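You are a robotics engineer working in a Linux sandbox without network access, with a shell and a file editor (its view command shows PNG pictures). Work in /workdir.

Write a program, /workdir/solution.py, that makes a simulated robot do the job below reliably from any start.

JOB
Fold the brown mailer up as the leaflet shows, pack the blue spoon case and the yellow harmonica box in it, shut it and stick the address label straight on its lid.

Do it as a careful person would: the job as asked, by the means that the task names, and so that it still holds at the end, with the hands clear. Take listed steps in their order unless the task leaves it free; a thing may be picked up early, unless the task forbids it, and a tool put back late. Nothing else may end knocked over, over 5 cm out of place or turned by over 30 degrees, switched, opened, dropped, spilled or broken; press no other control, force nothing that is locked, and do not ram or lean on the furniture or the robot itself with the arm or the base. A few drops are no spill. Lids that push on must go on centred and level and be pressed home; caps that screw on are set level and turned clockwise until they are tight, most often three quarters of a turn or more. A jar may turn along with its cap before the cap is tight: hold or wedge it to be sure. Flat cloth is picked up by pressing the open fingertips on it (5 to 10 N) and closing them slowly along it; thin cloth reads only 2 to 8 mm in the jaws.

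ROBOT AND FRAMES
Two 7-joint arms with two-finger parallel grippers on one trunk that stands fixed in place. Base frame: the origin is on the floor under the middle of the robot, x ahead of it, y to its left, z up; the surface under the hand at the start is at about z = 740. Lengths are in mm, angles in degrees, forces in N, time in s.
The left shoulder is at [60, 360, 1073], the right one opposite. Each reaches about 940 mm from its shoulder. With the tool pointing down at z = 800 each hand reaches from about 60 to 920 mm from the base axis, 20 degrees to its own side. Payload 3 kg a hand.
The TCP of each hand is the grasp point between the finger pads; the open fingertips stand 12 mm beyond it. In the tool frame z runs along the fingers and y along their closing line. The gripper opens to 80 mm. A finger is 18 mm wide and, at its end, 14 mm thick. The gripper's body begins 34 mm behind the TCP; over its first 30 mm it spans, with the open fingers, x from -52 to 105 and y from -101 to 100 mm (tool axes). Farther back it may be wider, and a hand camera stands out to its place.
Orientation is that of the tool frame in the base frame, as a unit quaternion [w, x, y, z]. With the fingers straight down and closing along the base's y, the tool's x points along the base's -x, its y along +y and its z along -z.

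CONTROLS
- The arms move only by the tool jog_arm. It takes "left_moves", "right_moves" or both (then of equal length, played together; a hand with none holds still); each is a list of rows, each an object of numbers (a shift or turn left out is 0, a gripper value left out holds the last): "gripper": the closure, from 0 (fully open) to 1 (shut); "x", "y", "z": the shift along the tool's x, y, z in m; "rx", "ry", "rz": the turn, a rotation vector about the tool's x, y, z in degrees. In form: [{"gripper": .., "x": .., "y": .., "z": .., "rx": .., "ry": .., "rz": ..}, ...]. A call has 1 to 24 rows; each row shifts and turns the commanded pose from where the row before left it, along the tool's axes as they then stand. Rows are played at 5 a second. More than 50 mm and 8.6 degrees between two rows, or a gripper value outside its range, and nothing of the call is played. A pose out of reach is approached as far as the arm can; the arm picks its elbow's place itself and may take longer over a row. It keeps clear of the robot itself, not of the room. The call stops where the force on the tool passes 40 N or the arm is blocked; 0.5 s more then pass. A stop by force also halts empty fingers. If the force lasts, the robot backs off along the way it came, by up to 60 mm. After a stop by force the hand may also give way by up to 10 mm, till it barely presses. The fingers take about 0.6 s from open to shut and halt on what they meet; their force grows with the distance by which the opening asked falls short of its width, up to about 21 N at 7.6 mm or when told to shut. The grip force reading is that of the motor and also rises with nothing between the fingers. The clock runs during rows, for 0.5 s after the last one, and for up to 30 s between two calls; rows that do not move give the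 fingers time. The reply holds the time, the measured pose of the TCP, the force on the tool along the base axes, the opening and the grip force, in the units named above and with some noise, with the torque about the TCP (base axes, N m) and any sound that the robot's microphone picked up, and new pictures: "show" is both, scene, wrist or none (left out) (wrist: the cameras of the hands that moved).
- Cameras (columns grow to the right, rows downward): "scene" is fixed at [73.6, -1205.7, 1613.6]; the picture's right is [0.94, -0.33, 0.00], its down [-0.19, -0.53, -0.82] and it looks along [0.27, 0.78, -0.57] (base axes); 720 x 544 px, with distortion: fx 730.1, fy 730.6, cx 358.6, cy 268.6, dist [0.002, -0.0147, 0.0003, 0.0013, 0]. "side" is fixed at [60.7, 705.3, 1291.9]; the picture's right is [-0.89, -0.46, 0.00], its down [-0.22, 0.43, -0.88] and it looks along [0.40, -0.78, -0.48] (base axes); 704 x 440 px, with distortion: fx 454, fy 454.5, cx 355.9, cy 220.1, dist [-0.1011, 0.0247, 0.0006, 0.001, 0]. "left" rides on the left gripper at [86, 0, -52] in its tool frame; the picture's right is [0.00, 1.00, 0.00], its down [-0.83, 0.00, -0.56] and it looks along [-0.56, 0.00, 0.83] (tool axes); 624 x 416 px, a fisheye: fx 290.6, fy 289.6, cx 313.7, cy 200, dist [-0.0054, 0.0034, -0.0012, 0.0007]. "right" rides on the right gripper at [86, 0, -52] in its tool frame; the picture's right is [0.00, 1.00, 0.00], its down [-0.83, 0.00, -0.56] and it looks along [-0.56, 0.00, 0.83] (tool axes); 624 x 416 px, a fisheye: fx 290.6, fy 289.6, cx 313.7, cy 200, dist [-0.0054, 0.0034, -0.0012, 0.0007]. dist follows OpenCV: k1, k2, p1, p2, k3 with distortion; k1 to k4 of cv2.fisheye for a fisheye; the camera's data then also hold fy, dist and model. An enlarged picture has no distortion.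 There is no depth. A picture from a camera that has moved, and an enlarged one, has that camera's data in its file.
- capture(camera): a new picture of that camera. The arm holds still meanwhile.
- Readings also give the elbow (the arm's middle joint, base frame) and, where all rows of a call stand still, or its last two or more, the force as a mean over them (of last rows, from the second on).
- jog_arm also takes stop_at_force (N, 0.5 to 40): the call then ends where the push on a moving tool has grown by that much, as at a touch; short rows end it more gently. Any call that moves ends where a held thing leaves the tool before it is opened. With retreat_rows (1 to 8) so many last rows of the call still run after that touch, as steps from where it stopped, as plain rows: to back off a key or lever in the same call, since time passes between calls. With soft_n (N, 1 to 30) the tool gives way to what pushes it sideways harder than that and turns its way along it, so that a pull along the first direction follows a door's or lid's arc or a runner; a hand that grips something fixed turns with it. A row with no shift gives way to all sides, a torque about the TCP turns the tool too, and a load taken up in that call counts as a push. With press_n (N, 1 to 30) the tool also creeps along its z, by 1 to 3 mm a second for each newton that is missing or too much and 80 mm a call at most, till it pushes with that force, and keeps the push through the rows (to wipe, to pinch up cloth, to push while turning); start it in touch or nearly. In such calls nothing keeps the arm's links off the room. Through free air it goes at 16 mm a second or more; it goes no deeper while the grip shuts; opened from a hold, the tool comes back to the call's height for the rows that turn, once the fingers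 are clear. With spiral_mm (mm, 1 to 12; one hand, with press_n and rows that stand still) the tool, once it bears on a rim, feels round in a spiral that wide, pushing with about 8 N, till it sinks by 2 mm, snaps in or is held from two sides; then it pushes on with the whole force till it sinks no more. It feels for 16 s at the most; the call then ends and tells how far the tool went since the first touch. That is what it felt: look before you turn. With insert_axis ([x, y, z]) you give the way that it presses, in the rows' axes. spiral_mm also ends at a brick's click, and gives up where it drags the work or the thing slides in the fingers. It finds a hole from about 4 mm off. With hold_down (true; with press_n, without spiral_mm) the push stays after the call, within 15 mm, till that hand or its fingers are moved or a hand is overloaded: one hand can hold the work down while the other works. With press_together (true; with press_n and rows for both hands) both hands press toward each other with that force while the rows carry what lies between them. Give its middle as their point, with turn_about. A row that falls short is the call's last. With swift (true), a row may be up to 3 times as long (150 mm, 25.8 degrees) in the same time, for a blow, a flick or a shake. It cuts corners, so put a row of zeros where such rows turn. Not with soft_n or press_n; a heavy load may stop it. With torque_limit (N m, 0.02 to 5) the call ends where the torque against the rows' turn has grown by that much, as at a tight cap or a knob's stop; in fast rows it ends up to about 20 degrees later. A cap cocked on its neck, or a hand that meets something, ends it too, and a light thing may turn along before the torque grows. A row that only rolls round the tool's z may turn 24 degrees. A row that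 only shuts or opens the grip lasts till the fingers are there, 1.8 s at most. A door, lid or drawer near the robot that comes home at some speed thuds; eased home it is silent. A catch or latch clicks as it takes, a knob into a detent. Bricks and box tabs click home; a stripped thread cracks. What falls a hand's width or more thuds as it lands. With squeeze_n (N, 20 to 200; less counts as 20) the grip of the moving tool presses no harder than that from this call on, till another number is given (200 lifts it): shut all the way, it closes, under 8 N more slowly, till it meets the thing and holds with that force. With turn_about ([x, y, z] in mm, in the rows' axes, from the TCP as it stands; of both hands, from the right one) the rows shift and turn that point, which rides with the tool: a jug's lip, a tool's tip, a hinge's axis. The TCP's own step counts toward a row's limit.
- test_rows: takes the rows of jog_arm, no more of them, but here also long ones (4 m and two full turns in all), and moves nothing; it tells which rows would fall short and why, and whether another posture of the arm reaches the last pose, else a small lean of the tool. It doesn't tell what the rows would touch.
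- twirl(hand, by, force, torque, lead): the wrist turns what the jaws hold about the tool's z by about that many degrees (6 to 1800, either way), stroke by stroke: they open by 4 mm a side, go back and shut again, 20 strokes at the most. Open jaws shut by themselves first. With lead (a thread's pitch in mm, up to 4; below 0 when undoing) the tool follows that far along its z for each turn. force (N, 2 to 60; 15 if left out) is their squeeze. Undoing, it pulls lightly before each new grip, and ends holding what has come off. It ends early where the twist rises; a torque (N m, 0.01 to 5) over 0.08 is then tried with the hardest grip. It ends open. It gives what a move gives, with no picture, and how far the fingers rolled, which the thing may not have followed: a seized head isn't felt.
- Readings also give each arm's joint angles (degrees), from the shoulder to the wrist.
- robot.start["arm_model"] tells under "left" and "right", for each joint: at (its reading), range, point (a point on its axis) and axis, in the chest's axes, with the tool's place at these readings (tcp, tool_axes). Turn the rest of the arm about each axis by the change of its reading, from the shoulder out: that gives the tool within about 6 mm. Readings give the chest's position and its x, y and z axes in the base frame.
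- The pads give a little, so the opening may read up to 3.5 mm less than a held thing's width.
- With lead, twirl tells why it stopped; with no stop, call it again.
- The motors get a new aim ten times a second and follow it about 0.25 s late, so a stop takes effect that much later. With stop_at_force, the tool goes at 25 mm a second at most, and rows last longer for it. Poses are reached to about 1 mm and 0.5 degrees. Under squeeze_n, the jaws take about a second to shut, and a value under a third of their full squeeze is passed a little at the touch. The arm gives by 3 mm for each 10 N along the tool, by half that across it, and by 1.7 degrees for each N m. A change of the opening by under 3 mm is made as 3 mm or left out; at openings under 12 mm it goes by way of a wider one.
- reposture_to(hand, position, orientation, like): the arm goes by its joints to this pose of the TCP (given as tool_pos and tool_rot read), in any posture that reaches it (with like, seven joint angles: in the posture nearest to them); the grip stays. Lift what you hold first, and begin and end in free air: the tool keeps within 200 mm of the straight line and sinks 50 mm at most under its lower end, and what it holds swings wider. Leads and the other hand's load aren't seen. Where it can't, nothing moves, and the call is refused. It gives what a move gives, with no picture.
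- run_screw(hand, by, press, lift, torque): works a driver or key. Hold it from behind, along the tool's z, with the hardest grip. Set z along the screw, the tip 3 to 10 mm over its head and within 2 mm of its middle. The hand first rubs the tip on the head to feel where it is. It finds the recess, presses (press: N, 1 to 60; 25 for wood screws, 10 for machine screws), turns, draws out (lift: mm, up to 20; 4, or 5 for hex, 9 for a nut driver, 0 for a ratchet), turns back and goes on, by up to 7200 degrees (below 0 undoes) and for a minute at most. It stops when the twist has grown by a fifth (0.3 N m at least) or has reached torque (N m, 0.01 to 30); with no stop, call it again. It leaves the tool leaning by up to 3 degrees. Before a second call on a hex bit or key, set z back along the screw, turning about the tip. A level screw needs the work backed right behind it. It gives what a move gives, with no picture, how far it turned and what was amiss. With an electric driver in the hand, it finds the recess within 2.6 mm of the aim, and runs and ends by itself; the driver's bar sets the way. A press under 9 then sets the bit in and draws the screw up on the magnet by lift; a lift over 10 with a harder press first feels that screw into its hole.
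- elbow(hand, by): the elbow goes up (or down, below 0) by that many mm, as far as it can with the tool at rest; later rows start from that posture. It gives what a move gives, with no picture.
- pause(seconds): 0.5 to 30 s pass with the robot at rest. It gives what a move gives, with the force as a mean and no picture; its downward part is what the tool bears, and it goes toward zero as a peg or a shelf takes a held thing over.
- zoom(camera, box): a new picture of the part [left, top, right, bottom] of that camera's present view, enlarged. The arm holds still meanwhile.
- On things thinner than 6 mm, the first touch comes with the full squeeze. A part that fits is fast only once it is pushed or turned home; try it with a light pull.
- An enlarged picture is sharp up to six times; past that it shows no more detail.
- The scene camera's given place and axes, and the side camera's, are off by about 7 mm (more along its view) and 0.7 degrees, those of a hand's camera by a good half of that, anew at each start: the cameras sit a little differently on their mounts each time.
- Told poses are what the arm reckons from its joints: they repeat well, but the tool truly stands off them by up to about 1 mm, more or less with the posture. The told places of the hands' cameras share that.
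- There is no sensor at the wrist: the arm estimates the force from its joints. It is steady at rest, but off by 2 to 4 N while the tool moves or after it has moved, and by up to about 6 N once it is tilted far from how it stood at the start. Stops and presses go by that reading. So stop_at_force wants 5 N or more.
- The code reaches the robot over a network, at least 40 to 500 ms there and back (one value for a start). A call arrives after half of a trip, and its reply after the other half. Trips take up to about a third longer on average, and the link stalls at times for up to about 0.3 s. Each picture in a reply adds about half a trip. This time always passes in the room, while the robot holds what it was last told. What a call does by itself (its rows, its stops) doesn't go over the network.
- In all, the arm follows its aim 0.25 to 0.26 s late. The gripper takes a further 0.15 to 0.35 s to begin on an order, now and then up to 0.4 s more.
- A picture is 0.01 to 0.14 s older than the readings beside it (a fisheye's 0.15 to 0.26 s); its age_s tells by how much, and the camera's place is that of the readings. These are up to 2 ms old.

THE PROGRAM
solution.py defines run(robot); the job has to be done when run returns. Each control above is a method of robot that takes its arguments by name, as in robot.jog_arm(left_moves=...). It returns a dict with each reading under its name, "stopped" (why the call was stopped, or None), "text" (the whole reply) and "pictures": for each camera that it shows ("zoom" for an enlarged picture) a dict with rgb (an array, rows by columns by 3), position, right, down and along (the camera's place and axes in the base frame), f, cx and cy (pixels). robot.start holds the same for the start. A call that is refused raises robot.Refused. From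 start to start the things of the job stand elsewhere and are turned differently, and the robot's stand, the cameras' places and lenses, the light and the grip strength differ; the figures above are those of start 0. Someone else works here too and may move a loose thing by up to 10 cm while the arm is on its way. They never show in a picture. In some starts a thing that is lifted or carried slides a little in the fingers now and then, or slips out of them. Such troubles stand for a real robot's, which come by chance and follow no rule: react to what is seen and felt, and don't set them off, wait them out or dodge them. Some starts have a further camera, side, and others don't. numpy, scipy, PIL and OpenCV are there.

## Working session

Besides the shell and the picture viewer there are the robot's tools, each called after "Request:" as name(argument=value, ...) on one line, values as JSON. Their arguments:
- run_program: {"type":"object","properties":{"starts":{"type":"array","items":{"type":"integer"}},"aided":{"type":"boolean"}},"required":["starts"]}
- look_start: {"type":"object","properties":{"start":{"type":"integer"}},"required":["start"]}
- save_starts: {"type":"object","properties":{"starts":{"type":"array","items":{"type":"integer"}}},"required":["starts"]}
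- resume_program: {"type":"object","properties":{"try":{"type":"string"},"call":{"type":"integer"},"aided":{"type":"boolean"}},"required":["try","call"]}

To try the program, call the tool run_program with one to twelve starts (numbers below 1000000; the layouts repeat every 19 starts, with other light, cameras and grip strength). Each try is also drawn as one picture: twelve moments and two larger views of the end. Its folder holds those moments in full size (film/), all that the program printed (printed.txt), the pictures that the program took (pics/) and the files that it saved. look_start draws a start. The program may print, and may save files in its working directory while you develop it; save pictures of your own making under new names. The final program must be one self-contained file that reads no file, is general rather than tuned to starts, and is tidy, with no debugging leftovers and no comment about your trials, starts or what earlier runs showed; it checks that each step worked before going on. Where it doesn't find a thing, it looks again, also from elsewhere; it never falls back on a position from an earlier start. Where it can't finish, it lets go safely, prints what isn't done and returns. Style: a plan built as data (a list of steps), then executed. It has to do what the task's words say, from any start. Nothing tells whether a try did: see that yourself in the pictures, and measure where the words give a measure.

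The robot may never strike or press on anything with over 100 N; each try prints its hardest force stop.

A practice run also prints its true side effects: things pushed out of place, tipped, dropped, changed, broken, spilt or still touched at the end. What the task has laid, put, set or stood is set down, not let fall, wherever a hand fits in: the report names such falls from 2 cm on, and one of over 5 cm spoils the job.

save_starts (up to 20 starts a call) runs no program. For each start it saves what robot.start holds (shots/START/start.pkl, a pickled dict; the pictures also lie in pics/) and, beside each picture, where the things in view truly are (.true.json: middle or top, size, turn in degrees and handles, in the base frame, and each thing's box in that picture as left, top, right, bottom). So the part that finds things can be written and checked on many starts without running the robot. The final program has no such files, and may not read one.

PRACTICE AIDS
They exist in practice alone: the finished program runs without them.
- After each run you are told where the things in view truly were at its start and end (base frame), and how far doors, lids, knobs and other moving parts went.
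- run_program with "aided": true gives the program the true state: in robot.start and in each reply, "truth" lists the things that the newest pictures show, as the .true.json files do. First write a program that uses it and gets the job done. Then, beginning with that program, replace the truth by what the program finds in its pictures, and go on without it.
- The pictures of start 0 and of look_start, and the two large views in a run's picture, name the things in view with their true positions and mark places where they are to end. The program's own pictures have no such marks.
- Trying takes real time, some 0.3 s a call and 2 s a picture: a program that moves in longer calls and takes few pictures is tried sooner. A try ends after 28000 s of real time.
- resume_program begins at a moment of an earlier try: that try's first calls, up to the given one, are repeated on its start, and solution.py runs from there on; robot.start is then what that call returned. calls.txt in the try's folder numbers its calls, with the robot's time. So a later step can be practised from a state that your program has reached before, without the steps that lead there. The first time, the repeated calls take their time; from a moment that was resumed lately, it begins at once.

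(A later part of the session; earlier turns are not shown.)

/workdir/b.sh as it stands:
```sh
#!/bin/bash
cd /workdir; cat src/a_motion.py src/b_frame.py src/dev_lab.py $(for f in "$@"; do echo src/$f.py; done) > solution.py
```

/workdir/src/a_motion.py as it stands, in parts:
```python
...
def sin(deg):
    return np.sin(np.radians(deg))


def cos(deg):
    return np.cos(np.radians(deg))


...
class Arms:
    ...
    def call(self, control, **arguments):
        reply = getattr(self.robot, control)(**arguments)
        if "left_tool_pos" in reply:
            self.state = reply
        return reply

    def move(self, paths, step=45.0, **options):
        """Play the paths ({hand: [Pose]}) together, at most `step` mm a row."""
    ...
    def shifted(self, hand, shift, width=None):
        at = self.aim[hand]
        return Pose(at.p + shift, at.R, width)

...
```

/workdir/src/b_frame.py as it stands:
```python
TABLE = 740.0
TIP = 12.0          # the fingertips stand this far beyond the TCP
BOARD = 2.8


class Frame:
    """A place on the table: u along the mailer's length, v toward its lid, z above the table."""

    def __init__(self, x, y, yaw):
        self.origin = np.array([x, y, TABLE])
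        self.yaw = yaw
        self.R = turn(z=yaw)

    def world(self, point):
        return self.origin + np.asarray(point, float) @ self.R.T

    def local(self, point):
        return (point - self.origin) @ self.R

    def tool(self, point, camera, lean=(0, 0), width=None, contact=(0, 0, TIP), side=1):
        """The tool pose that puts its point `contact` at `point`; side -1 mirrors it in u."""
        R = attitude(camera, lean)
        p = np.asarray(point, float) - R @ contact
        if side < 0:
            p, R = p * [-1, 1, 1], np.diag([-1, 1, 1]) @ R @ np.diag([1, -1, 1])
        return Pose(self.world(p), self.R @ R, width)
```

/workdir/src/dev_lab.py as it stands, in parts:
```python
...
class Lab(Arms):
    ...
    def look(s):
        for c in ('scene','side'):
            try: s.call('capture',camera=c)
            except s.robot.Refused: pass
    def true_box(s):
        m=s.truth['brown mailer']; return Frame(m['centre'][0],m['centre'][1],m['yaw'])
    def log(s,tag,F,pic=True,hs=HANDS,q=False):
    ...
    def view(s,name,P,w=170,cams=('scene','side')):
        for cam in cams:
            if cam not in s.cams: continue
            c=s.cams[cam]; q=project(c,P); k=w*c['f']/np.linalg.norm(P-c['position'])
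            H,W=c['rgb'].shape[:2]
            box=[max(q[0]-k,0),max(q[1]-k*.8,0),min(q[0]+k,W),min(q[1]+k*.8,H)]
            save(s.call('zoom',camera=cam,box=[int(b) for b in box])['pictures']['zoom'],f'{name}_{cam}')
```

Request:
run_program(starts=[10], aided=true)

```text
start 10: the program ran to its end; ended at 77 s after 35 calls; force stops 0; side effects: sold box front is still touched; picture: runs/027_start10/film.png
truly, at the start (base frame, mm): brown mailer middle [423.0, 22.0, 741.0], turned -108.0 degrees; blue spoon case middle [384.0, 392.0, 756.0], turned -146.0 degrees; brown mailer inside top [426.0, 20.0, 743.0], turned -108.0 degrees; yellow harmonica box middle [429.0, 317.0, 757.0], turned -153.0 degrees; address label middle [398.0, -409.0, 815.0], turned -118.0 degrees; sold tray middle [406.0, 354.0, 745.0], turned -149.0 degrees; mailer leaflet middle [856.0, -1.0, 873.0], turned -94.0 degrees; brown mailer tuck flap middle [683.0, -63.0, 741.0], turned to -0.0 degrees (shut 90.0, open 0.0); brown mailer right lid wing middle [566.0, -144.0, 741.0], turned to 0.0 degrees (shut 90.0, open 0.0); brown mailer left inner wall middle [484.0, 210.0, 741.0], turned to 0.0 degrees (shut 90.0, open 0.0); brown mailer lid middle [599.0, -35.0, 741.0], turned to 0.0 degrees (shut 90.0, open 0.0); brown mailer left wall top middle [474.0, 179.0, 741.0], turned to 0.0 degrees (shut 90.0, open 0.0); brown mailer left outer wall middle [463.0, 148.0, 741.0], turned to 0.0 degrees (shut 90.0, open 0.0); brown mailer left front ear middle [374.0, 172.0, 741.0], turned to -0.0 degrees (shut 90.0, open 0.0); brown mailer right back ear middle [471.0, -129.0, 741.0], turned to 0.0 degrees (shut 90.0, open 0.0); brown mailer back wall middle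 [512.0, -7.0, 741.0], turned to -0.0 degrees (shut 90.0, open 0.0)
truly, at the end (base frame, mm): brown mailer middle [403.0, -52.0, 742.0], turned -91.0 degrees; blue spoon case middle [384.0, 392.0, 756.0], turned -146.0 degrees; brown mailer inside top [407.0, -52.0, 743.0], turned -91.0 degrees; yellow harmonica box middle [429.0, 317.0, 757.0], turned -153.0 degrees; address label middle [398.0, -409.0, 815.0], turned -118.0 degrees; brown mailer front wall middle [326.0, -50.0, 768.0], turned to 64.8 degrees (shut 90.0, open 0.0); brown mailer back wall middle [497.0, -54.0, 742.0], turned to 0.1 degrees (shut 90.0, open 0.0); brown mailer left front ear middle [329.0, 78.0, 767.0], turned to 0.1 degrees (shut 90.0, open 0.0); brown mailer right front ear middle [324.0, -179.0, 767.0], turned to 0.0 degrees (shut 90.0, open 0.0); brown mailer right outer wall middle [400.0, -185.0, 742.0], turned to -0.0 degrees (shut 90.0, open 0.0); brown mailer left outer wall middle [405.0, 81.0, 742.0], turned to -0.0 degrees (shut 90.0, open 0.0); brown mailer right back ear middle [493.0, -182.0, 742.0], turned to 0.0 degrees (shut 90.0, open 0.0); brown mailer left back ear middle [498.0, 75.0, 742.0], turned to 0.1 degrees (shut 90.0, open 0.0); brown mailer right wall top middle [400.0, -218.0, 742.0], turned to 0.0 degrees (shut 90.0, open 0.0); brown mailer left wall top middle [406.0, 114.0, 742.0], turned to 0.4 degrees (shut 90.0, open 0.0); brown mailer lid middle [588.0, -55.0, 741.0], turned to 0.0 degrees (shut 90.0, open 0.0)
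truly, parts that move: brown mailer tuck flap turns from 90 (shut) to 0 (open) degrees: -0 at the start, -0 to -0 on the way, -0 at the end; brown mailer right lid wing turns from 90 (shut) to 0 (open) degrees: 0 at the start, 0 to 0 on the way, 0 at the end; brown mailer left inner wall turns from 90 (shut) to 0 (open) degrees: 0 at the start, 0 to 0 on the way, -0 at the end; brown mailer lid turns from 90 (shut) to 0 (open) degrees: 0 at the start, 0 to 0 on the way, 0 at the end; brown mailer left wall top turns from 90 (shut) to 0 (open) degrees: 0 at the start, 0 to 0.4 on the way, 0.4 at the end; brown mailer left outer wall turns from 90 (shut) to 0 (open) degrees: 0 at the start, 0 to 0 on the way, -0 at the end; brown mailer left front ear turns from 90 (shut) to 0 (open) degrees: -0 at the start, -0 to 0.1 on the way, 0.1 at the end; brown mailer right back ear turns from 90 (shut) to 0 (open) degrees: 0 at the start, 0 to 0 on the way, 0 at the end
[3] press  L[-149.9  -0.3  16. ] F[-1 -4 11] w0 R[150.  -0.3 15.2] F[3 -1 13] w0 box[0 0 1] -108 0 
[4] moved  L[-150.8  1.  16.1] F[-4 2 9] w0 R[148.5  0.3 15.1] F[-3 -1 14] w0 box[-9 5 1] -91 0 
[7] dragged L[-149.8  -0.6 114.5] F[1 0 -1] w0 R[150.2  0.2 113.5] F[1 -1 1] w0 box[-8 4 2] -91 0 
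[10] down   L[-0.3 -140.5  13. ] F[-3 -1 8] w0 q[55 26  7 143 -16 11 76] R[0. 14.6 17.8] F[8 -5 18] w60 q[10 39 25 120  6 57 30] box[0 -1 1] -91 0 
[18] load   L[-0.6 -127.7  14.1] F[1 -10  2] w0 R[-0.8 17.9 17.8] F[3 2 15] w60 box[-1 3 1] -91 0 
[20] lift   L[-1. -113.  51.] F[-1 -11  0] w0 R[-0.6 19.1 18. ] F[3 4 14] w60 box[-1 5 1] -91 0 fwal=39
[22] rel   L[-1.1 -137.3  30.9] F[1 0 0] w0 R[-0.6 19.1 18. ] F[2 4 14] w60 box[-1 5 1] -91 0 fwal=17
[25] 90    L[0.1 -74.1 56.3] F[0 -3 1] w0 R[-0.5 18. 17.9] F[4 3 16] w60 box[0 4 1] -91 0 fwal=89
[27] 120   L[0.8 -55.1 51.8] F[-1 -15  4] w0 R[-0.5 18.7 18. ] F[3 7 15] w60 box[0 4 1] -91 0 fwal=115
[29] back   L[-0.3 -85.5 54.3] F[0 -3 0] w0 q[97 25 -36 144 -31  7 95] R[-0.5 18.3 18.1] F[3 6 14] w60 q[10 39 24 119  6 57 30] box[0 4 1] -91 0 fwal=75
[33] wait   L[-0.3 -85.3 54.2] F[0 -2 0] w0 R[0.3 14. 27.3] F[4 0 2] w60 box[0 14 2] -91 0 fwal=65
```

```bash
cd /workdir && cat > src/t2.py <<'EOF'
def arc(hinge, radius, angle, sign):
    return hinge[0] + sign * radius * cos(angle), hinge[1] + radius * sin(angle)
def run(robot):
    g = Lab(robot); g.look(); F = g.true_box(); g.log('start',F,0)
    push = lambda v, z, t=0: F.tool((0, v, z), -90, (0, -t), 0, (-9, 0, TIP))
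    hv=-64
    g.aim['right']=g.aim['right']._replace(width=None)
    Q = lambda a,r=44: push(*arc((hv, BOARD), r, a, -1), np.interp(a,[70,120],[20,38]))
    g.move({'left': [push(hv-68, 10, 20), push(hv-54, 9, 20)]})
    a0=12
    for top,wait in ((60,0),(80,0),(95,0),(95,10),(105,0),(112,0),(112,0),(120,0),(128,0)):
        g.move({'left': [Q(a,np.interp(a,[40,70],[53,44])) for a in np.r_[np.arange(a0, top, 6),top]]})
        if wait: g.call('pause',seconds=wait)
        g.log(f'to{top}', F, 'scene')
        a0=max(12,top-70)
        g.move({'left': [Q(a,np.interp(a,[40,70],[53,44])) for a in np.r_[np.arange(top,a0,-8),a0]]}); g.log('  free', F, 'scene')
    g.call('pause',seconds=20); g.log('wait',F,'scene')
EOF
./b.sh t2; sed -n 18,24p runs/027*/calls.txt | cut -c1-150
```

```text
18 39.1 s jog_arm
19 42.2 s jog_arm
20 42.6 s capture
21 44.7 s jog_arm
22 45.1 s capture
23 47.0 s jog_arm
24 50.7 s jog_arm
```

Request:
resume_program(try="027_start10", call=22, aided=true)

```text
start 10: the program ran to its end; ended at 148 s after 42 calls; force stops 0; side effects: sold box is still touched; picture: runs/028_start10/film.png
truly, at the start (base frame, mm): brown mailer middle [423.0, 22.0, 741.0], turned -108.0 degrees; blue spoon case middle [384.0, 392.0, 756.0], turned -146.0 degrees; brown mailer inside top [426.0, 20.0, 743.0], turned -108.0 degrees; yellow harmonica box middle [429.0, 317.0, 757.0], turned -153.0 degrees; address label middle [398.0, -409.0, 815.0], turned -118.0 degrees; sold tray middle [406.0, 354.0, 745.0], turned -149.0 degrees; mailer leaflet middle [856.0, -1.0, 873.0], turned -94.0 degrees; brown mailer tuck flap middle [683.0, -63.0, 741.0], turned to -0.0 degrees (shut 90.0, open 0.0); brown mailer right lid wing middle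 [566.0, -144.0, 741.0], turned to 0.0 degrees (shut 90.0, open 0.0); brown mailer left inner wall middle [484.0, 210.0, 741.0], turned to 0.0 degrees (shut 90.0, open 0.0); brown mailer lid middle [599.0, -35.0, 741.0], turned to 0.0 degrees (shut 90.0, open 0.0); brown mailer left wall top middle [474.0, 179.0, 741.0], turned to 0.0 degrees (shut 90.0, open 0.0); brown mailer left outer wall middle [463.0, 148.0, 741.0], turned to 0.0 degrees (shut 90.0, open 0.0); brown mailer left front ear middle [374.0, 172.0, 741.0], turned to -0.0 degrees (shut 90.0, open 0.0); brown mailer right back ear middle [471.0, -129.0, 741.0], turned to 0.0 degrees (shut 90.0, open 0.0); brown mailer back wall middle [512.0, -7.0, 741.0], turned to -0.0 degrees (shut 90.0, open 0.0)
truly, at the end (base frame, mm): brown mailer middle [393.0, -51.0, 741.0], turned -91.0 degrees; blue spoon case middle [384.0, 392.0, 756.0], turned -146.0 degrees; brown mailer inside top [397.0, -51.0, 743.0], turned -91.0 degrees; yellow harmonica box middle [429.0, 317.0, 757.0], turned -153.0 degrees; address label middle [398.0, -409.0, 815.0], turned -118.0 degrees; brown mailer front wall middle [320.0, -50.0, 769.0], turned to 71.7 degrees (shut 90.0, open 0.0); brown mailer back wall middle [486.0, -53.0, 741.0], turned to 0.0 degrees (shut 90.0, open 0.0); brown mailer left front ear middle [322.0, 78.0, 768.0], turned to 0.0 degrees (shut 90.0, open 0.0); brown mailer right front ear middle [318.0, -179.0, 768.0], turned to 0.0 degrees (shut 90.0, open 0.0); brown mailer left outer wall middle [395.0, 82.0, 741.0], turned to 0.0 degrees (shut 90.0, open 0.0); brown mailer right outer wall middle [390.0, -184.0, 741.0], turned to 0.0 degrees (shut 90.0, open 0.0); brown mailer left back ear middle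 [487.0, 75.0, 742.0], turned to 0.1 degrees (shut 90.0, open 0.0); brown mailer right back ear middle [483.0, -182.0, 742.0], turned to 0.0 degrees (shut 90.0, open 0.0); brown mailer left wall top middle [396.0, 114.0, 742.0], turned to 0.4 degrees (shut 90.0, open 0.0); brown mailer right wall top middle [390.0, -217.0, 742.0], turned to -0.0 degrees (shut 90.0, open 0.0); brown mailer lid middle [578.0, -55.0, 741.0], turned to -0.0 degrees (shut 90.0, open 0.0)
truly, parts that move: brown mailer tuck flap turns from 90 (shut) to 0 (open) degrees: -0 at the start, -0 to -0 on the way, -0 at the end; brown mailer right lid wing turns from 90 (shut) to 0 (open) degrees: 0 at the start, 0 to 0 on the way, 0 at the end; brown mailer left inner wall turns from 90 (shut) to 0 (open) degrees: 0 at the start, 0 to 0 on the way, -0 at the end; brown mailer lid turns from 90 (shut) to 0 (open) degrees: 0 at the start, 0 to 0 on the way, -0 at the end; brown mailer left wall top turns from 90 (shut) to 0 (open) degrees: 0 at the start, 0 to 0.4 on the way, 0.4 at the end; brown mailer left outer wall turns from 90 (shut) to 0 (open) degrees: 0 at the start, 0 to 0 on the way, 0 at the end; brown mailer left front ear turns from 90 (shut) to 0 (open) degrees: -0 at the start, -0 to 0.1 on the way, 0 at the end; brown mailer right back ear turns from 90 (shut) to 0 (open) degrees: 0 at the start, 0 to 0 on the way, 0 at the end
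[2] start  L[ 0.2 -142.5  30.9] F[1 0 0] w0 R[0.2 13.9 18. ] F[3 3 14] w60 box[0 0 1] -91 0 fwal=17
[5] to60   L[ 0.8 -102.2  53.4] F[0 -5 4] w0 R[0.6 13.2 18. ] F[4 3 15] w60 box[1 -1 1] -91 0 fwal=63
[7]  free  L[ 0.2 -128.  22.7] F[0 -1 0] w0 R[0.6 13.2 18. ] F[3 3 14] w60 box[1 -1 1] -91 0 fwal=30
[9] to80   L[0.5 -86.4 54.2] F[-2 -5 0] w0 R[0.6 13.1 18. ] F[3 4 12] w60 box[1 -1 1] -91 0 fwal=81
[11]  free  L[ 0.5 -128.8  21.8] F[1 -1 1] w0 R[0.5 13.1 17.9] F[3 3 14] w60 box[1 -1 1] -91 0 fwal=41
[13] to95   L[0.4 -75.5 53.4] F[-1 -5 1] w0 R[0.5 13.1 18. ] F[3 4 13] w60 box[1 -1 1] -91 0 fwal=96
[15]  free  L[-0.1 -124.8  33.5] F[0 0 1] w0 R[0.5 13.1 17.9] F[4 3 14] w60 box[1 -1 1] -91 0 fwal=49
[18] to95   L[1. -75.1 52.9] F[-1 -4 0] w0 R[0.5 13. 18. ] F[4 3 14] w60 box[1 -1 1] -91 0 fwal=96
[20]  free  L[ 0.7 -125.2  33.8] F[-2 1 -1] w0 R[0.5 13. 17.9] F[3 3 14] w60 box[1 -1 1] -91 0 fwal=56
[22] to105  L[0.8 -67.8 51.3] F[-2 -4 2] w0 R[0.5 12.9 18. ] F[3 3 14] w60 box[0 -1 1] -91 0 fwal=106
[24]  free  L[ 0.2 -121.  41.7] F[0 0 1] w0 R[0.5 12.9 17.9] F[3 3 14] w60 box[0 -1 1] -91 0 fwal=59
[26] to112  L[0.8 -63.  49.2] F[-2 -3 3] w0 R[0.5 12.9 18. ] F[3 3 14] w60 box[0 -1 1] -91 0 fwal=113
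[28]  free  L[ 0.2 -116.4  46.6] F[0 -1 -1] w0 R[0.5 12.9 17.9] F[3 3 15] w60 box[0 -1 1] -91 0 fwal=63
[30] to112  L[0.9 -63.4 49.4] F[-1 -3 2] w0 R[0.5 12.8 18. ] F[4 3 17] w60 box[0 -1 1] -91 0 fwal=113
[32]  free  L[-0.4 -116.3  45.8] F[-1 -1 0] w0 R[0.5 12.8 17.9] F[4 3 15] w60 box[0 -1 1] -91 0 fwal=64
[34] to120  L[0.9 -58.  46. ] F[0 -5 3] w0 R[0.5 12.8 17.9] F[4 2 16] w60 box[0 -1 1] -91 0 fwal=120
[36]  free  L[ 0. -109.2  49.2] F[-2 -1 1] w0 R[0.5 12.8 17.9] F[3 3 14] w60 box[0 -1 1] -91 0 fwal=68
[38] to128  L[0.7 -53.3 42.5] F[-2 -4 4] w0 R[0.4 12.7 17.9] F[3 2 16] w60 box[0 -1 1] -91 0 fwal=128
[40]  free  L[ 0.4 -102.5  51. ] F[1 1 0] w0 R[0.4 12.7 17.9] F[3 2 15] w60 box[0 -1 1] -91 0 fwal=72
[42] wait   L[ 0.5 -102.5  51. ] F[1 1 0] w0 R[0.5 12.6 18. ] F[3 2 16] w60 box[0 -1 1] -91 0
```

```bash
cd /workdir && sed -i 's/for top,wait in .*/for top,wait in ((120,0),(120,3),(120,10),(120,30),(120,30),(120,30)):/; s/a0=max(12,top-70)/a0=max(12,top-65)/' src/t2.py && ./b.sh t2
```

```text
(no output)
```

Request:
resume_program(try="027_start10", call=22, aided=true)

```text
start 10: the program ran to its end; ended at 223 s after 34 calls; force stops 0; side effects: sold box is still touched; picture: runs/029_start10/film.png
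truly, at the start (base frame, mm): brown mailer middle [423.0, 22.0, 741.0], turned -108.0 degrees; blue spoon case middle [384.0, 392.0, 756.0], turned -146.0 degrees; brown mailer inside top [426.0, 20.0, 743.0], turned -108.0 degrees; yellow harmonica box middle [429.0, 317.0, 757.0], turned -153.0 degrees; address label middle [398.0, -409.0, 815.0], turned -118.0 degrees; sold tray middle [406.0, 354.0, 745.0], turned -149.0 degrees; mailer leaflet middle [856.0, -1.0, 873.0], turned -94.0 degrees; brown mailer tuck flap middle [683.0, -63.0, 741.0], turned to -0.0 degrees (shut 90.0, open 0.0); brown mailer right lid wing middle [566.0, -144.0, 741.0], turned to 0.0 degrees (shut 90.0, open 0.0); brown mailer left inner wall middle [484.0, 210.0, 741.0], turned to 0.0 degrees (shut 90.0, open 0.0); brown mailer lid middle [599.0, -35.0, 741.0], turned to 0.0 degrees (shut 90.0, open 0.0); brown mailer left wall top middle [474.0, 179.0, 741.0], turned to 0.0 degrees (shut 90.0, open 0.0); brown mailer left outer wall middle [463.0, 148.0, 741.0], turned to 0.0 degrees (shut 90.0, open 0.0); brown mailer left front ear middle [374.0, 172.0, 741.0], turned to -0.0 degrees (shut 90.0, open 0.0); brown mailer right back ear middle [471.0, -129.0, 741.0], turned to 0.0 degrees (shut 90.0, open 0.0); brown mailer back wall middle [512.0, -7.0, 741.0], turned to -0.0 degrees (shut 90.0, open 0.0)
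truly, at the end (base frame, mm): brown mailer middle [393.0, -52.0, 741.0], turned -91.0 degrees; blue spoon case middle [384.0, 392.0, 756.0], turned -146.0 degrees; brown mailer inside top [397.0, -52.0, 743.0], turned -91.0 degrees; yellow harmonica box middle [429.0, 317.0, 757.0], turned -153.0 degrees; address label middle [398.0, -409.0, 815.0], turned -118.0 degrees; brown mailer front wall middle [319.0, -50.0, 769.0], turned to 71.4 degrees (shut 90.0, open 0.0); brown mailer back wall middle [486.0, -53.0, 741.0], turned to 0.0 degrees (shut 90.0, open 0.0); brown mailer left front ear middle [322.0, 78.0, 768.0], turned to 0.1 degrees (shut 90.0, open 0.0); brown mailer right front ear middle [318.0, -179.0, 768.0], turned to 0.0 degrees (shut 90.0, open 0.0); brown mailer left outer wall middle [395.0, 81.0, 741.0], turned to 0.0 degrees (shut 90.0, open 0.0); brown mailer right outer wall middle [390.0, -185.0, 741.0], turned to 0.0 degrees (shut 90.0, open 0.0); brown mailer left back ear middle [487.0, 75.0, 742.0], turned to 0.1 degrees (shut 90.0, open 0.0); brown mailer right back ear middle [483.0, -182.0, 742.0], turned to 0.0 degrees (shut 90.0, open 0.0); brown mailer left wall top middle [396.0, 114.0, 742.0], turned to 0.3 degrees (shut 90.0, open 0.0); brown mailer right wall top middle [390.0, -217.0, 742.0], turned to -0.0 degrees (shut 90.0, open 0.0); brown mailer lid middle [578.0, -55.0, 741.0], turned to -0.0 degrees (shut 90.0, open 0.0)
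truly, parts that move: brown mailer tuck flap turns from 90 (shut) to 0 (open) degrees: -0 at the start, -0 to -0 on the way, -0 at the end; brown mailer right lid wing turns from 90 (shut) to 0 (open) degrees: 0 at the start, 0 to 0 on the way, 0 at the end; brown mailer left inner wall turns from 90 (shut) to 0 (open) degrees: 0 at the start, 0 to 0 on the way, 0 at the end; brown mailer lid turns from 90 (shut) to 0 (open) degrees: 0 at the start, 0 to 0 on the way, -0 at the end; brown mailer left wall top turns from 90 (shut) to 0 (open) degrees: 0 at the start, 0 to 0.4 on the way, 0.3 at the end; brown mailer left outer wall turns from 90 (shut) to 0 (open) degrees: 0 at the start, 0 to 0 on the way, 0 at the end; brown mailer left front ear turns from 90 (shut) to 0 (open) degrees: -0 at the start, -0 to 0.1 on the way, 0.1 at the end; brown mailer right back ear turns from 90 (shut) to 0 (open) degrees: 0 at the start, 0 to 0 on the way, 0 at the end
[2] start  L[ 0.2 -142.5  30.9] F[1 0 0] w0 R[0.2 13.9 18. ] F[3 3 14] w60 box[0 0 1] -91 0 fwal=17
[5] to120  L[1.1 -58.6 46.5] F[-1 -4 2] w0 R[0.5 13.4 18. ] F[4 3 15] w60 box[1 -1 1] -91 0 fwal=119
[7]  free  L[ 0.1 -104.7  50.8] F[0 -2 0] w0 R[0.5 13.3 18. ] F[4 3 15] w60 box[1 -1 1] -91 0 fwal=62
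[10] to120  L[0.7 -58.  46. ] F[1 -5 2] w0 R[0.5 13.3 18. ] F[4 3 15] w60 box[1 -1 1] -91 0 fwal=120
[12]  free  L[ 0.3 -105.3  50.5] F[-1 1 0] w0 R[0.5 13.2 17.9] F[3 2 15] w60 box[0 -1 1] -91 0 fwal=70
[15] to120  L[0.8 -58.3 45.9] F[-2 -4 3] w0 R[0.5 13.2 18. ] F[4 2 16] w60 box[1 -1 1] -91 0 fwal=120
[17]  free  L[ 0.5 -104.7  50.9] F[0 0 0] w0 R[0.5 13.1 17.9] F[4 2 16] w60 box[1 -1 1] -91 0 fwal=71
[20] to120  L[1. -57.6 45.6] F[-2 -5 1] w0 R[0.5 13.1 18. ] F[4 2 15] w60 box[1 -1 1] -91 0 fwal=121
[22]  free  L[ 0.2 -104.6  50. ] F[-1 0 0] w0 R[0.5 13. 17.9] F[4 2 15] w60 box[1 -1 1] -91 0 fwal=71
[25] to120  L[1. -58.  45.8] F[-1 -5 1] w0 R[0.5 13. 17.9] F[4 2 16] w60 box[1 -1 1] -91 0 fwal=120
[27]  free  L[ 0.5 -105.2  50.9] F[-2 0 0] w0 R[0.5 13. 17.9] F[4 2 16] w60 box[1 -1 1] -91 0 fwal=71
[30] to120  L[0.7 -58.5 45.7] F[-1 -3 3] w0 R[0.5 12.9 17.9] F[4 2 15] w60 box[1 -1 1] -91 0 fwal=120
[32]  free  L[ 0.6 -105.5  50.7] F[-2 1 -1] w0 R[0.5 12.9 17.9] F[4 2 16] w60 box[1 -1 1] -91 0 fwal=71
[34] wait   L[ 0.5 -105.4  50.7] F[-2 1 -1] w0 R[0.4 12.6 17.9] F[4 2 16] w60 box[1 -1 1] -91 0
```

```bash
cd /workdir && cat > src/t2.py <<'EOF'
def arc(hinge, radius, angle, sign):
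    return hinge[0] + sign * radius * cos(angle), hinge[1] + radius * sin(angle)
def run(robot):
    g = Lab(robot); g.look(); F = g.true_box(); g.log('start',F,0)
    push = lambda v, z, t=0: F.tool((0, v, z), -90, (0, -t), 0, (-9, 0, TIP))
    hv=-64
    g.aim['right']=g.aim['right']._replace(width=None)
    Q = lambda a: push(*arc((hv, np.interp(a,[120,170],[2.8,5])), np.interp(a,[40,70],[53,44]), a, -1), np.interp(a,[70,120,150],[20,33,20]))
    g.move({'left': [push(hv-68, 10, 20), push(hv-54, 9, 20)]})
    g.move({'left': [Q(a) for a in np.arange(12, 121, 6)]}); g.log('120', F, 'scene')
    g.move({'right': [g.shifted('right',[4,0,8])]},step=4); g.move({'right': [g.shifted('right',[120,0,90])]})
    for top in (140,155,170,178):
        g.move({'left': [Q(a) for a in np.r_[np.arange(top-15, top, 4),top]]}); g.call('pause',seconds=2); g.log(f'to{top}', F, 'scene')
    g.move({'left': [Q(a) for a in np.arange(170,70,-8)]}); g.log('  free', F, 'scene')
    g.view('a', F.world((0, -40, 30)))
EOF
./b.sh t2
```

```text
(no output)
```

Request:
resume_program(try="027_start10", call=22, aided=true)

```text
start 10: the program ran to its end; ended at 84 s after 23 calls; force stops 0; side effects: none; picture: runs/030_start10/film.png
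truly, at the start (base frame, mm): brown mailer middle [423.0, 22.0, 741.0], turned -108.0 degrees; blue spoon case middle [384.0, 392.0, 756.0], turned -146.0 degrees; brown mailer inside top [426.0, 20.0, 743.0], turned -108.0 degrees; yellow harmonica box middle [429.0, 317.0, 757.0], turned -153.0 degrees; address label middle [398.0, -409.0, 815.0], turned -118.0 degrees; sold tray middle [406.0, 354.0, 745.0], turned -149.0 degrees; mailer leaflet middle [856.0, -1.0, 873.0], turned -94.0 degrees; brown mailer tuck flap middle [683.0, -63.0, 741.0], turned to -0.0 degrees (shut 90.0, open 0.0); brown mailer right lid wing middle [566.0, -144.0, 741.0], turned to 0.0 degrees (shut 90.0, open 0.0); brown mailer left inner wall middle [484.0, 210.0, 741.0], turned to 0.0 degrees (shut 90.0, open 0.0); brown mailer lid middle [599.0, -35.0, 741.0], turned to 0.0 degrees (shut 90.0, open 0.0); brown mailer left wall top middle [474.0, 179.0, 741.0], turned to 0.0 degrees (shut 90.0, open 0.0); brown mailer left outer wall middle [463.0, 148.0, 741.0], turned to 0.0 degrees (shut 90.0, open 0.0); brown mailer left front ear middle [374.0, 172.0, 741.0], turned to -0.0 degrees (shut 90.0, open 0.0); brown mailer right back ear middle [471.0, -129.0, 741.0], turned to 0.0 degrees (shut 90.0, open 0.0); brown mailer back wall middle [512.0, -7.0, 741.0], turned to -0.0 degrees (shut 90.0, open 0.0)
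truly, at the end (base frame, mm): brown mailer middle [456.0, -51.0, 742.0], turned -91.0 degrees; blue spoon case middle [384.0, 392.0, 756.0], turned -146.0 degrees; brown mailer inside top [460.0, -51.0, 743.0], turned -91.0 degrees; yellow harmonica box middle [429.0, 317.0, 757.0], turned -153.0 degrees; address label middle [398.0, -409.0, 815.0], turned -118.0 degrees; brown mailer front wall middle [377.0, -50.0, 767.0], turned to 58.9 degrees (shut 90.0, open 0.0); brown mailer back wall middle [549.0, -53.0, 742.0], turned to -0.0 degrees (shut 90.0, open 0.0); brown mailer right front ear middle [375.0, -178.0, 766.0], turned to 0.0 degrees (shut 90.0, open 0.0); brown mailer left front ear middle [379.0, 79.0, 766.0], turned to 0.1 degrees (shut 90.0, open 0.0); brown mailer lid middle [641.0, -55.0, 742.0], turned to 0.0 degrees (shut 90.0, open 0.0); brown mailer right back ear middle [546.0, -181.0, 742.0], turned to 0.0 degrees (shut 90.0, open 0.0); brown mailer left back ear middle [550.0, 76.0, 742.0], turned to 0.1 degrees (shut 90.0, open 0.0); brown mailer right outer wall middle [453.0, -184.0, 742.0], turned to 0.0 degrees (shut 90.0, open 0.0); brown mailer left outer wall middle [458.0, 82.0, 742.0], turned to 0.0 degrees (shut 90.0, open 0.0); brown mailer right lid wing middle [641.0, -168.0, 742.0], turned to 0.0 degrees (shut 90.0, open 0.0); brown mailer left lid wing middle [645.0, 59.0, 742.0], turned to 0.0 degrees (shut 90.0, open 0.0)
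truly, parts that move: brown mailer tuck flap turns from 90 (shut) to 0 (open) degrees: -0 at the start, -0 to -0 on the way, -0 at the end; brown mailer right lid wing turns from 90 (shut) to 0 (open) degrees: 0 at the start, 0 to 0 on the way, 0 at the end; brown mailer left inner wall turns from 90 (shut) to 0 (open) degrees: 0 at the start, 0 to 0 on the way, 0 at the end; brown mailer lid turns from 90 (shut) to 0 (open) degrees: 0 at the start, 0 to 0 on the way, 0 at the end; brown mailer left wall top turns from 90 (shut) to 0 (open) degrees: 0 at the start, 0 to 0.4 on the way, 0.4 at the end; brown mailer left outer wall turns from 90 (shut) to 0 (open) degrees: 0 at the start, 0 to 0 on the way, 0 at the end; brown mailer left front ear turns from 90 (shut) to 0 (open) degrees: -0 at the start, -0 to 0.1 on the way, 0.1 at the end; brown mailer right back ear turns from 90 (shut) to 0 (open) degrees: 0 at the start, 0 to 0 on the way, 0 at the end
[2] start  L[ 0.2 -142.5  30.9] F[1 0 0] w0 R[0.2 13.9 18. ] F[3 3 14] w60 box[0 0 1] -91 0 fwal=17
[5] 120   L[0.8 -57.7 48. ] F[-3 -3 2] w0 R[0.6 13.2 18. ] F[3 3 14] w60 box[1 -1 1] -91 0 fwal=120
[10] to140  L[0.7 -43.8 39.2] F[0 0 1] w0 R[-0.9 134.6 109.8] F[3 0 3] w60 box[0 52 1] -91 0 fwal=63
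[13] to155  L[0. -37.  31.8] F[-1 0 1] w0 R[-0.9 134.6 109.8] F[4 -1 2] w60 box[0 58 1] -91 0 
[16] to170  L[0.5 -33.1 20.9] F[1 0 1] w0 R[-0.8 134.6 109.8] F[4 -1 2] w60 box[0 58 1] -91 0 
[19] to178  L[1. -33.6 16.1] F[0 -3 2] w0 R[-0.9 134.5 109.9] F[4 -1 2] w60 box[0 62 2] -91 0 fwal=58
[21]  free  L[0.6 -88.9 53.3] F[-1 -1 1] w0 R[-0.8 134.5 109.9] F[4 -1 0] w60 box[-1 62 2] -91 0
```

```bash
cd /workdir && cat > src/t2.py <<'EOF'
def arc(hinge, radius, angle, sign):
    return hinge[0] + sign * radius * cos(angle), hinge[1] + radius * sin(angle)
def run(robot):
    g = Lab(robot); g.look(); F = g.true_box(); g.log('start',F,0)
    push = lambda v, z, t=0, u=0, c=-9: F.tool((u, v, z), -90, (0, -t), 0, (c, 0, TIP))
    hold = lambda dz: F.tool((0, 42, BOARD + dz), -90, (0, 42), 60, (-9, 0, TIP))
    hv=-64
    g.move({'right': [g.shifted('right',[2,0,8])]},step=3); g.move({'right':[hold(4)]},step=10); g.move({'right':[hold(-4.5)]},step=.7)
    Q = lambda a: push(*arc((hv, np.interp(a,[120,170],[2.8,5])), np.interp(a,[40,70],[53,44]), a, -1), np.interp(a,[70,120],[20,28]))
    g.move({'left': [push(hv-68, 10, 20), push(hv-54, 9, 20)]})
    g.move({'left': [Q(a) for a in np.arange(12, 121, 6)]}); g.log('120', F, 'scene')
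    for top in (140,155,170):
        g.move({'left': [Q(a) for a in np.r_[np.arange(top-15, top, 4),top]]}); g.call('pause',seconds=2); g.log(f'to{top}', F, 'scene')
    g.move({'left': [Q(a) for a in np.arange(170,70,-8)]}); g.log('  free', F, 'scene')
    B = lambda a: push(*arc((hv, 2.8), 48, a, -1), 20, 0, 9)
    for low in (60,35,15):
        g.move({'left': [push(-85,80,20),push(-45,75,25,0,9),B(108)]+[B(a) for a in np.r_[np.arange(100,low,-8),low]]}); g.call('pause',seconds=3); g.log(f'back{low}', F, 'scene')
        g.move({'left': [B(a) for a in np.arange(low,109,8)]+[push(-45,75,25,0,9)]}); g.log('  free', F, 'scene')
    E = lambda a: F.tool((-100-45*cos(a),-66-45*sin(a)+10,30),-90,(0,0),0)
    g.move({'left': [push(-45,90,0,-150),push(-45,30,0,-150)]})
    for a in (20,45,70):
        g.move({'left': [E(b) for b in np.linspace(0,a,6)]}); g.call('pause',seconds=2); g.log(f'ear{a}', F, 'side')
    g.move({'left': [E(b) for b in np.linspace(a,-10,8)]}); g.log('  free', F, 'side')
EOF
./b.sh t2
```

```text
(no output)
```

Request:
resume_program(try="027_start10", call=22, aided=true)

```text
start 10: the program crashed; ended at 84 s after 20 calls; force stops 1, the hardest at 40 N; side effects: sold box is still touched; sold box front is still touched; picture: runs/031_start10/film.png
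truly, at the start (base frame, mm): brown mailer middle [423.0, 22.0, 741.0], turned -108.0 degrees; blue spoon case middle [384.0, 392.0, 756.0], turned -146.0 degrees; brown mailer inside top [426.0, 20.0, 743.0], turned -108.0 degrees; yellow harmonica box middle [429.0, 317.0, 757.0], turned -153.0 degrees; address label middle [398.0, -409.0, 815.0], turned -118.0 degrees; sold tray middle [406.0, 354.0, 745.0], turned -149.0 degrees; mailer leaflet middle [856.0, -1.0, 873.0], turned -94.0 degrees; brown mailer tuck flap middle [683.0, -63.0, 741.0], turned to -0.0 degrees (shut 90.0, open 0.0); brown mailer right lid wing middle [566.0, -144.0, 741.0], turned to 0.0 degrees (shut 90.0, open 0.0); brown mailer left inner wall middle [484.0, 210.0, 741.0], turned to 0.0 degrees (shut 90.0, open 0.0); brown mailer lid middle [599.0, -35.0, 741.0], turned to 0.0 degrees (shut 90.0, open 0.0); brown mailer left wall top middle [474.0, 179.0, 741.0], turned to 0.0 degrees (shut 90.0, open 0.0); brown mailer left outer wall middle [463.0, 148.0, 741.0], turned to 0.0 degrees (shut 90.0, open 0.0); brown mailer left front ear middle [374.0, 172.0, 741.0], turned to -0.0 degrees (shut 90.0, open 0.0); brown mailer right back ear middle [471.0, -129.0, 741.0], turned to 0.0 degrees (shut 90.0, open 0.0); brown mailer back wall middle [512.0, -7.0, 741.0], turned to -0.0 degrees (shut 90.0, open 0.0)
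truly, at the end (base frame, mm): brown mailer middle [391.0, -50.0, 743.0], turned -91.0 degrees; blue spoon case middle [384.0, 392.0, 756.0], turned -146.0 degrees; brown mailer inside top [395.0, -50.0, 744.0], turned -91.0 degrees; yellow harmonica box middle [429.0, 317.0, 757.0], turned -153.0 degrees; address label middle [398.0, -409.0, 815.0], turned -118.0 degrees; brown mailer front wall middle [318.0, -49.0, 772.0], turned to 71.4 degrees (shut 90.0, open 0.0); brown mailer back wall middle [485.0, -52.0, 741.0], turned to 1.1 degrees (shut 90.0, open 0.0); brown mailer right front ear middle [305.0, -175.0, 767.0], turned to -24.1 degrees (shut 90.0, open 0.0); brown mailer left front ear middle [310.0, 77.0, 767.0], turned to -24.2 degrees (shut 90.0, open 0.0); brown mailer right back ear middle [481.0, -180.0, 742.0], turned to 0.1 degrees (shut 90.0, open 0.0); brown mailer right outer wall middle [389.0, -183.0, 743.0], turned to 0.6 degrees (shut 90.0, open 0.0); brown mailer left back ear middle [486.0, 77.0, 742.0], turned to 0.1 degrees (shut 90.0, open 0.0); brown mailer left outer wall middle [393.0, 83.0, 743.0], turned to 0.7 degrees (shut 90.0, open 0.0); brown mailer lid middle [577.0, -53.0, 742.0], turned to 0.0 degrees (shut 90.0, open 0.0); brown mailer right wall top middle [388.0, -216.0, 743.0], turned to 0.0 degrees (shut 90.0, open 0.0); brown mailer left wall top middle [394.0, 116.0, 743.0], turned to 0.4 degrees (shut 90.0, open 0.0)
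truly, parts that move: brown mailer tuck flap turns from 90 (shut) to 0 (open) degrees: -0 at the start, -0 to -0 on the way, -0 at the end; brown mailer right lid wing turns from 90 (shut) to 0 (open) degrees: 0 at the start, 0 to 0 on the way, 0 at the end; brown mailer left inner wall turns from 90 (shut) to 0 (open) degrees: 0 at the start, 0 to 0 on the way, 0 at the end; brown mailer lid turns from 90 (shut) to 0 (open) degrees: 0 at the start, 0 to 0 on the way, 0 at the end; brown mailer left wall top turns from 90 (shut) to 0 (open) degrees: 0 at the start, 0 to 0.4 on the way, 0.4 at the end; brown mailer left outer wall turns from 90 (shut) to 0 (open) degrees: 0 at the start, 0 to 0.7 on the way, 0.7 at the end; brown mailer left front ear turns from 90 (shut) to 0 (open) degrees: -0 at the start, -72.8 to 0.1 on the way, -24.2 at the end; brown mailer right back ear turns from 90 (shut) to 0 (open) degrees: 0 at the start, 0 to 0.1 on the way, 0.1 at the end
[2] start  L[ 0.2 -142.5  30.9] F[1 0 0] w0 R[0.2 13.9 18. ] F[3 3 14] w60 box[0 0 1] -91 0 fwal=17
[8] 120   L[1.1 -56.8 49.7] F[-1 -5 3] w0 R[0.7 40. 17.6] F[6 -5 29] w60 box[0 2 1] -91 0 fwal=116
[11] to140  L[0.9 -44.7 41.3] F[-1 -2 5] w0 R[0.6 40.1 17.6] F[7 -5 30] w60 box[0 2 1] -91 0 fwal=135 lfear=-1 rfear=-1
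[14] to155  L[1. -38.9 34.2] F[-3 -4 12] w0 R[0.6 40.2 17.6] F[7 -5 29] w60 box[0 2 1] -91 0 fwal=146 lfear=-28 rfear=-28
[17] to170  L[1.1 -34.8 27.8] F[-4 -3 23] w0 R[0.6 40.3 17.6] F[6 -5 29] w60 box[0 2 1] -91 0 fwal=159 lfear=-73 rfear=-73
[19]  free  L[-0. -89.5 53.9] F[-1 0 2] w0 R[0.6 40.3 17.6] F[6 -5 30] w60 box[0 3 1] -91 0 fwal=94 lfear=-39 rfear=-39
  TEXT[20] stopped in row 10 (right hand): the force on the tool passed its limit at 40 N (the readings are from after the stop); the commanded pose is now the measured one
Traceback (most recent call last):
  File "solution.py", line 243, in run
    g.move({'left': [push(-85,80,20),push(-45,75,25,0,9),B(108)]+[B(a) for a in np.r_[np.arange(100,low,-8),low]]}); g.call('pause',seconds=3); g.log(f'back{low}', F, 'scene')
    ~~~~~~^^^^^^^^^^^^^^^^^^^^^^^^^^^^^^^^^^^^^^^^^^^^^^^^^^^^^^^^^^^^^^^^^^^^^^^^^^^^^^^^^^^^^^^^^^^^^^^^^^^^^^^^^
  File "solution.py", line 91, in move
    raise Trouble(reply["stopped"] or "an arm fell short of its pose")
<run_path>.Trouble: stopped in row 10 (right hand): the force on the tool passed its limit at 40 N (the readings are from after the stop); the commanded pose is now the measured one
```

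```bash
cd /workdir && sed -i 's/for top in (140,155,170):/for top in (150,):/; s/np.arange(170,70,-8)/np.arange(150,70,-8)/; s/hold(-4.5)/hold(-2.5)/; s/push(-45,75,25,0,9)/push(-50,72,32,0,9)/g; s/48, a, -1), 20, 0, 9)/48, a, -1), np.interp(a,[60,108],[15,32]), 0, 9)/; s/np.arange(top-15, top, 4)/np.arange(122, top, 4)/' src/t2.py && ./b.sh t2
```

```text
(no output)
```

Request:
resume_program(try="027_start10", call=22, aided=true)

```text
start 10: the program crashed; ended at 57 s after 7 calls; force stops 1, the hardest at 40 N; side effects: sold box is still touched; sold box front is still touched; picture: runs/032_start10/film.png
truly, at the start (base frame, mm): brown mailer middle [423.0, 22.0, 741.0], turned -108.0 degrees; blue spoon case middle [384.0, 392.0, 756.0], turned -146.0 degrees; brown mailer inside top [426.0, 20.0, 743.0], turned -108.0 degrees; yellow harmonica box middle [429.0, 317.0, 757.0], turned -153.0 degrees; address label middle [398.0, -409.0, 815.0], turned -118.0 degrees; sold tray middle [406.0, 354.0, 745.0], turned -149.0 degrees; mailer leaflet middle [856.0, -1.0, 873.0], turned -94.0 degrees; brown mailer tuck flap middle [683.0, -63.0, 741.0], turned to -0.0 degrees (shut 90.0, open 0.0); brown mailer right lid wing middle [566.0, -144.0, 741.0], turned to 0.0 degrees (shut 90.0, open 0.0); brown mailer left inner wall middle [484.0, 210.0, 741.0], turned to 0.0 degrees (shut 90.0, open 0.0); brown mailer lid middle [599.0, -35.0, 741.0], turned to 0.0 degrees (shut 90.0, open 0.0); brown mailer left wall top middle [474.0, 179.0, 741.0], turned to 0.0 degrees (shut 90.0, open 0.0); brown mailer left outer wall middle [463.0, 148.0, 741.0], turned to 0.0 degrees (shut 90.0, open 0.0); brown mailer left front ear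 middle [374.0, 172.0, 741.0], turned to -0.0 degrees (shut 90.0, open 0.0); brown mailer right back ear middle [471.0, -129.0, 741.0], turned to 0.0 degrees (shut 90.0, open 0.0); brown mailer back wall middle [512.0, -7.0, 741.0], turned to -0.0 degrees (shut 90.0, open 0.0)
truly, at the end (base frame, mm): brown mailer middle [404.0, -51.0, 745.0], turned -91.0 degrees; blue spoon case middle [384.0, 392.0, 756.0], turned -146.0 degrees; brown mailer inside top [408.0, -51.0, 746.0], turned -91.0 degrees; yellow harmonica box middle [429.0, 317.0, 757.0], turned -153.0 degrees; address label middle [398.0, -409.0, 815.0], turned -118.0 degrees; brown mailer front wall middle [316.0, -50.0, 765.0], turned to 34.2 degrees (shut 90.0, open 0.0); brown mailer back wall middle [497.0, -53.0, 742.0], turned to 2.8 degrees (shut 90.0, open 0.0); brown mailer left front ear middle [319.0, 78.0, 765.0], turned to 0.1 degrees (shut 90.0, open 0.0); brown mailer right front ear middle [315.0, -179.0, 765.0], turned to 0.0 degrees (shut 90.0, open 0.0); brown mailer right outer wall middle [402.0, -184.0, 745.0], turned to 0.1 degrees (shut 90.0, open 0.0); brown mailer left outer wall middle [405.0, 82.0, 745.0], turned to 0.1 degrees (shut 90.0, open 0.0); brown mailer right back ear middle [494.0, -181.0, 742.0], turned to 0.2 degrees (shut 90.0, open 0.0); brown mailer left back ear middle [498.0, 76.0, 742.0], turned to 0.2 degrees (shut 90.0, open 0.0); brown mailer lid middle [589.0, -54.0, 742.0], turned to 0.2 degrees (shut 90.0, open 0.0); brown mailer right wall top middle [401.0, -217.0, 745.0], turned to 0.0 degrees (shut 90.0, open 0.0); brown mailer left wall top middle [406.0, 114.0, 745.0], turned to 0.4 degrees (shut 90.0, open 0.0)
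truly, parts that move: brown mailer tuck flap turns from 90 (shut) to 0 (open) degrees: -0 at the start, -0 to -0 on the way, -0 at the end; brown mailer right lid wing turns from 90 (shut) to 0 (open) degrees: 0 at the start, 0 to 0 on the way, 0 at the end; brown mailer left inner wall turns from 90 (shut) to 0 (open) degrees: 0 at the start, 0 to 0 on the way, 0 at the end; brown mailer lid turns from 90 (shut) to 0 (open) degrees: 0 at the start, 0 to 0.2 on the way, 0.2 at the end; brown mailer left wall top turns from 90 (shut) to 0 (open) degrees: 0 at the start, 0 to 0.4 on the way, 0.4 at the end; brown mailer left outer wall turns from 90 (shut) to 0 (open) degrees: 0 at the start, 0 to 0.1 on the way, 0.1 at the end; brown mailer left front ear turns from 90 (shut) to 0 (open) degrees: -0 at the start, -0 to 0.1 on the way, 0.1 at the end; brown mailer right back ear turns from 90 (shut) to 0 (open) degrees: 0 at the start, 0 to 0.2 on the way, 0.2 at the end
[2] start  L[ 0.2 -142.5  30.9] F[1 0 0] w0 R[0.2 13.9 18. ] F[3 3 14] w60 box[0 0 1] -91 0 fwal=17
  TEXT[7] stopped in row 9 (right hand): the force on the tool passed its limit at 40 N (the readings are from after the stop); the commanded pose is now the measured one
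Traceback (most recent call last):
  File "solution.py", line 237, in run
    g.move({'left': [Q(a) for a in np.arange(12, 121, 6)]}); g.log('120', F, 'scene')
    ~~~~~~^^^^^^^^^^^^^^^^^^^^^^^^^^^^^^^^^^^^^^^^^^^^^^^^^
  File "solution.py", line 91, in move
    raise Trouble(reply["stopped"] or "an arm fell short of its pose")
<run_path>.Trouble: stopped in row 9 (right hand): the force on the tool passed its limit at 40 N (the readings are from after the stop); the commanded pose is now the measured one
```

```bash
cd /workdir && cat > src/t3.py <<'EOF'
def arc(hinge, radius, angle, sign):
    return hinge[0] + sign * radius * cos(angle), hinge[1] + radius * sin(angle)
def run(robot):
    g = Lab(robot); g.look(); F = g.true_box(); g.log('start',F,0)
    push = lambda v, z, t=0, u=0, c=-9: F.tool((u, v, z), -90, (0, -t), 0, (c, 0, TIP))
    hold = lambda dz: F.tool((0, 42, BOARD + dz), -90, (0, 42), 60, (-9, 0, TIP))
    hv=-64
    g.move({'right': [g.shifted('right',[2,0,8])]},step=3); g.move({'right':[hold(4)]},step=10); g.move({'right':[hold(-2.5)]},step=.7)
    Q = lambda a: push(*arc((hv, np.interp(a,[120,170],[2.8,5])), np.interp(a,[40,70],[53,44]), a, -1), np.interp(a,[70,120],[20,28]))
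    g.move({'left': [push(hv-68, 10, 20), push(hv-54, 9, 20)]}); g.log('pre',F,0)
    for k in range(14):
        try:
            g.move({'left': [Q(a) for a in np.arange(12, 121, 6)]}); g.log('120', F, 0)
            g.move({'left': [Q(a) for a in np.arange(120, 11, -6)]})
        except Trouble as e:
            print(g.state['text']); break
EOF
./b.sh t3; tail -5 runs/032*/calls.txt; ls runs/032*/film
```

```text
25 48.0 s jog_arm
26 49.6 s jog_arm
27 52.5 s jog_arm
28 54.2 s jog_arm
29 56.8 s jog_arm
00_45s.png
01_45s.png
02_45s.png
03_45s.png
04_45s.png
05_46s.png
06_46s.png
07_53s.png
08_53s.png
09_53s.png
10_57s.png
11_57s.png
```

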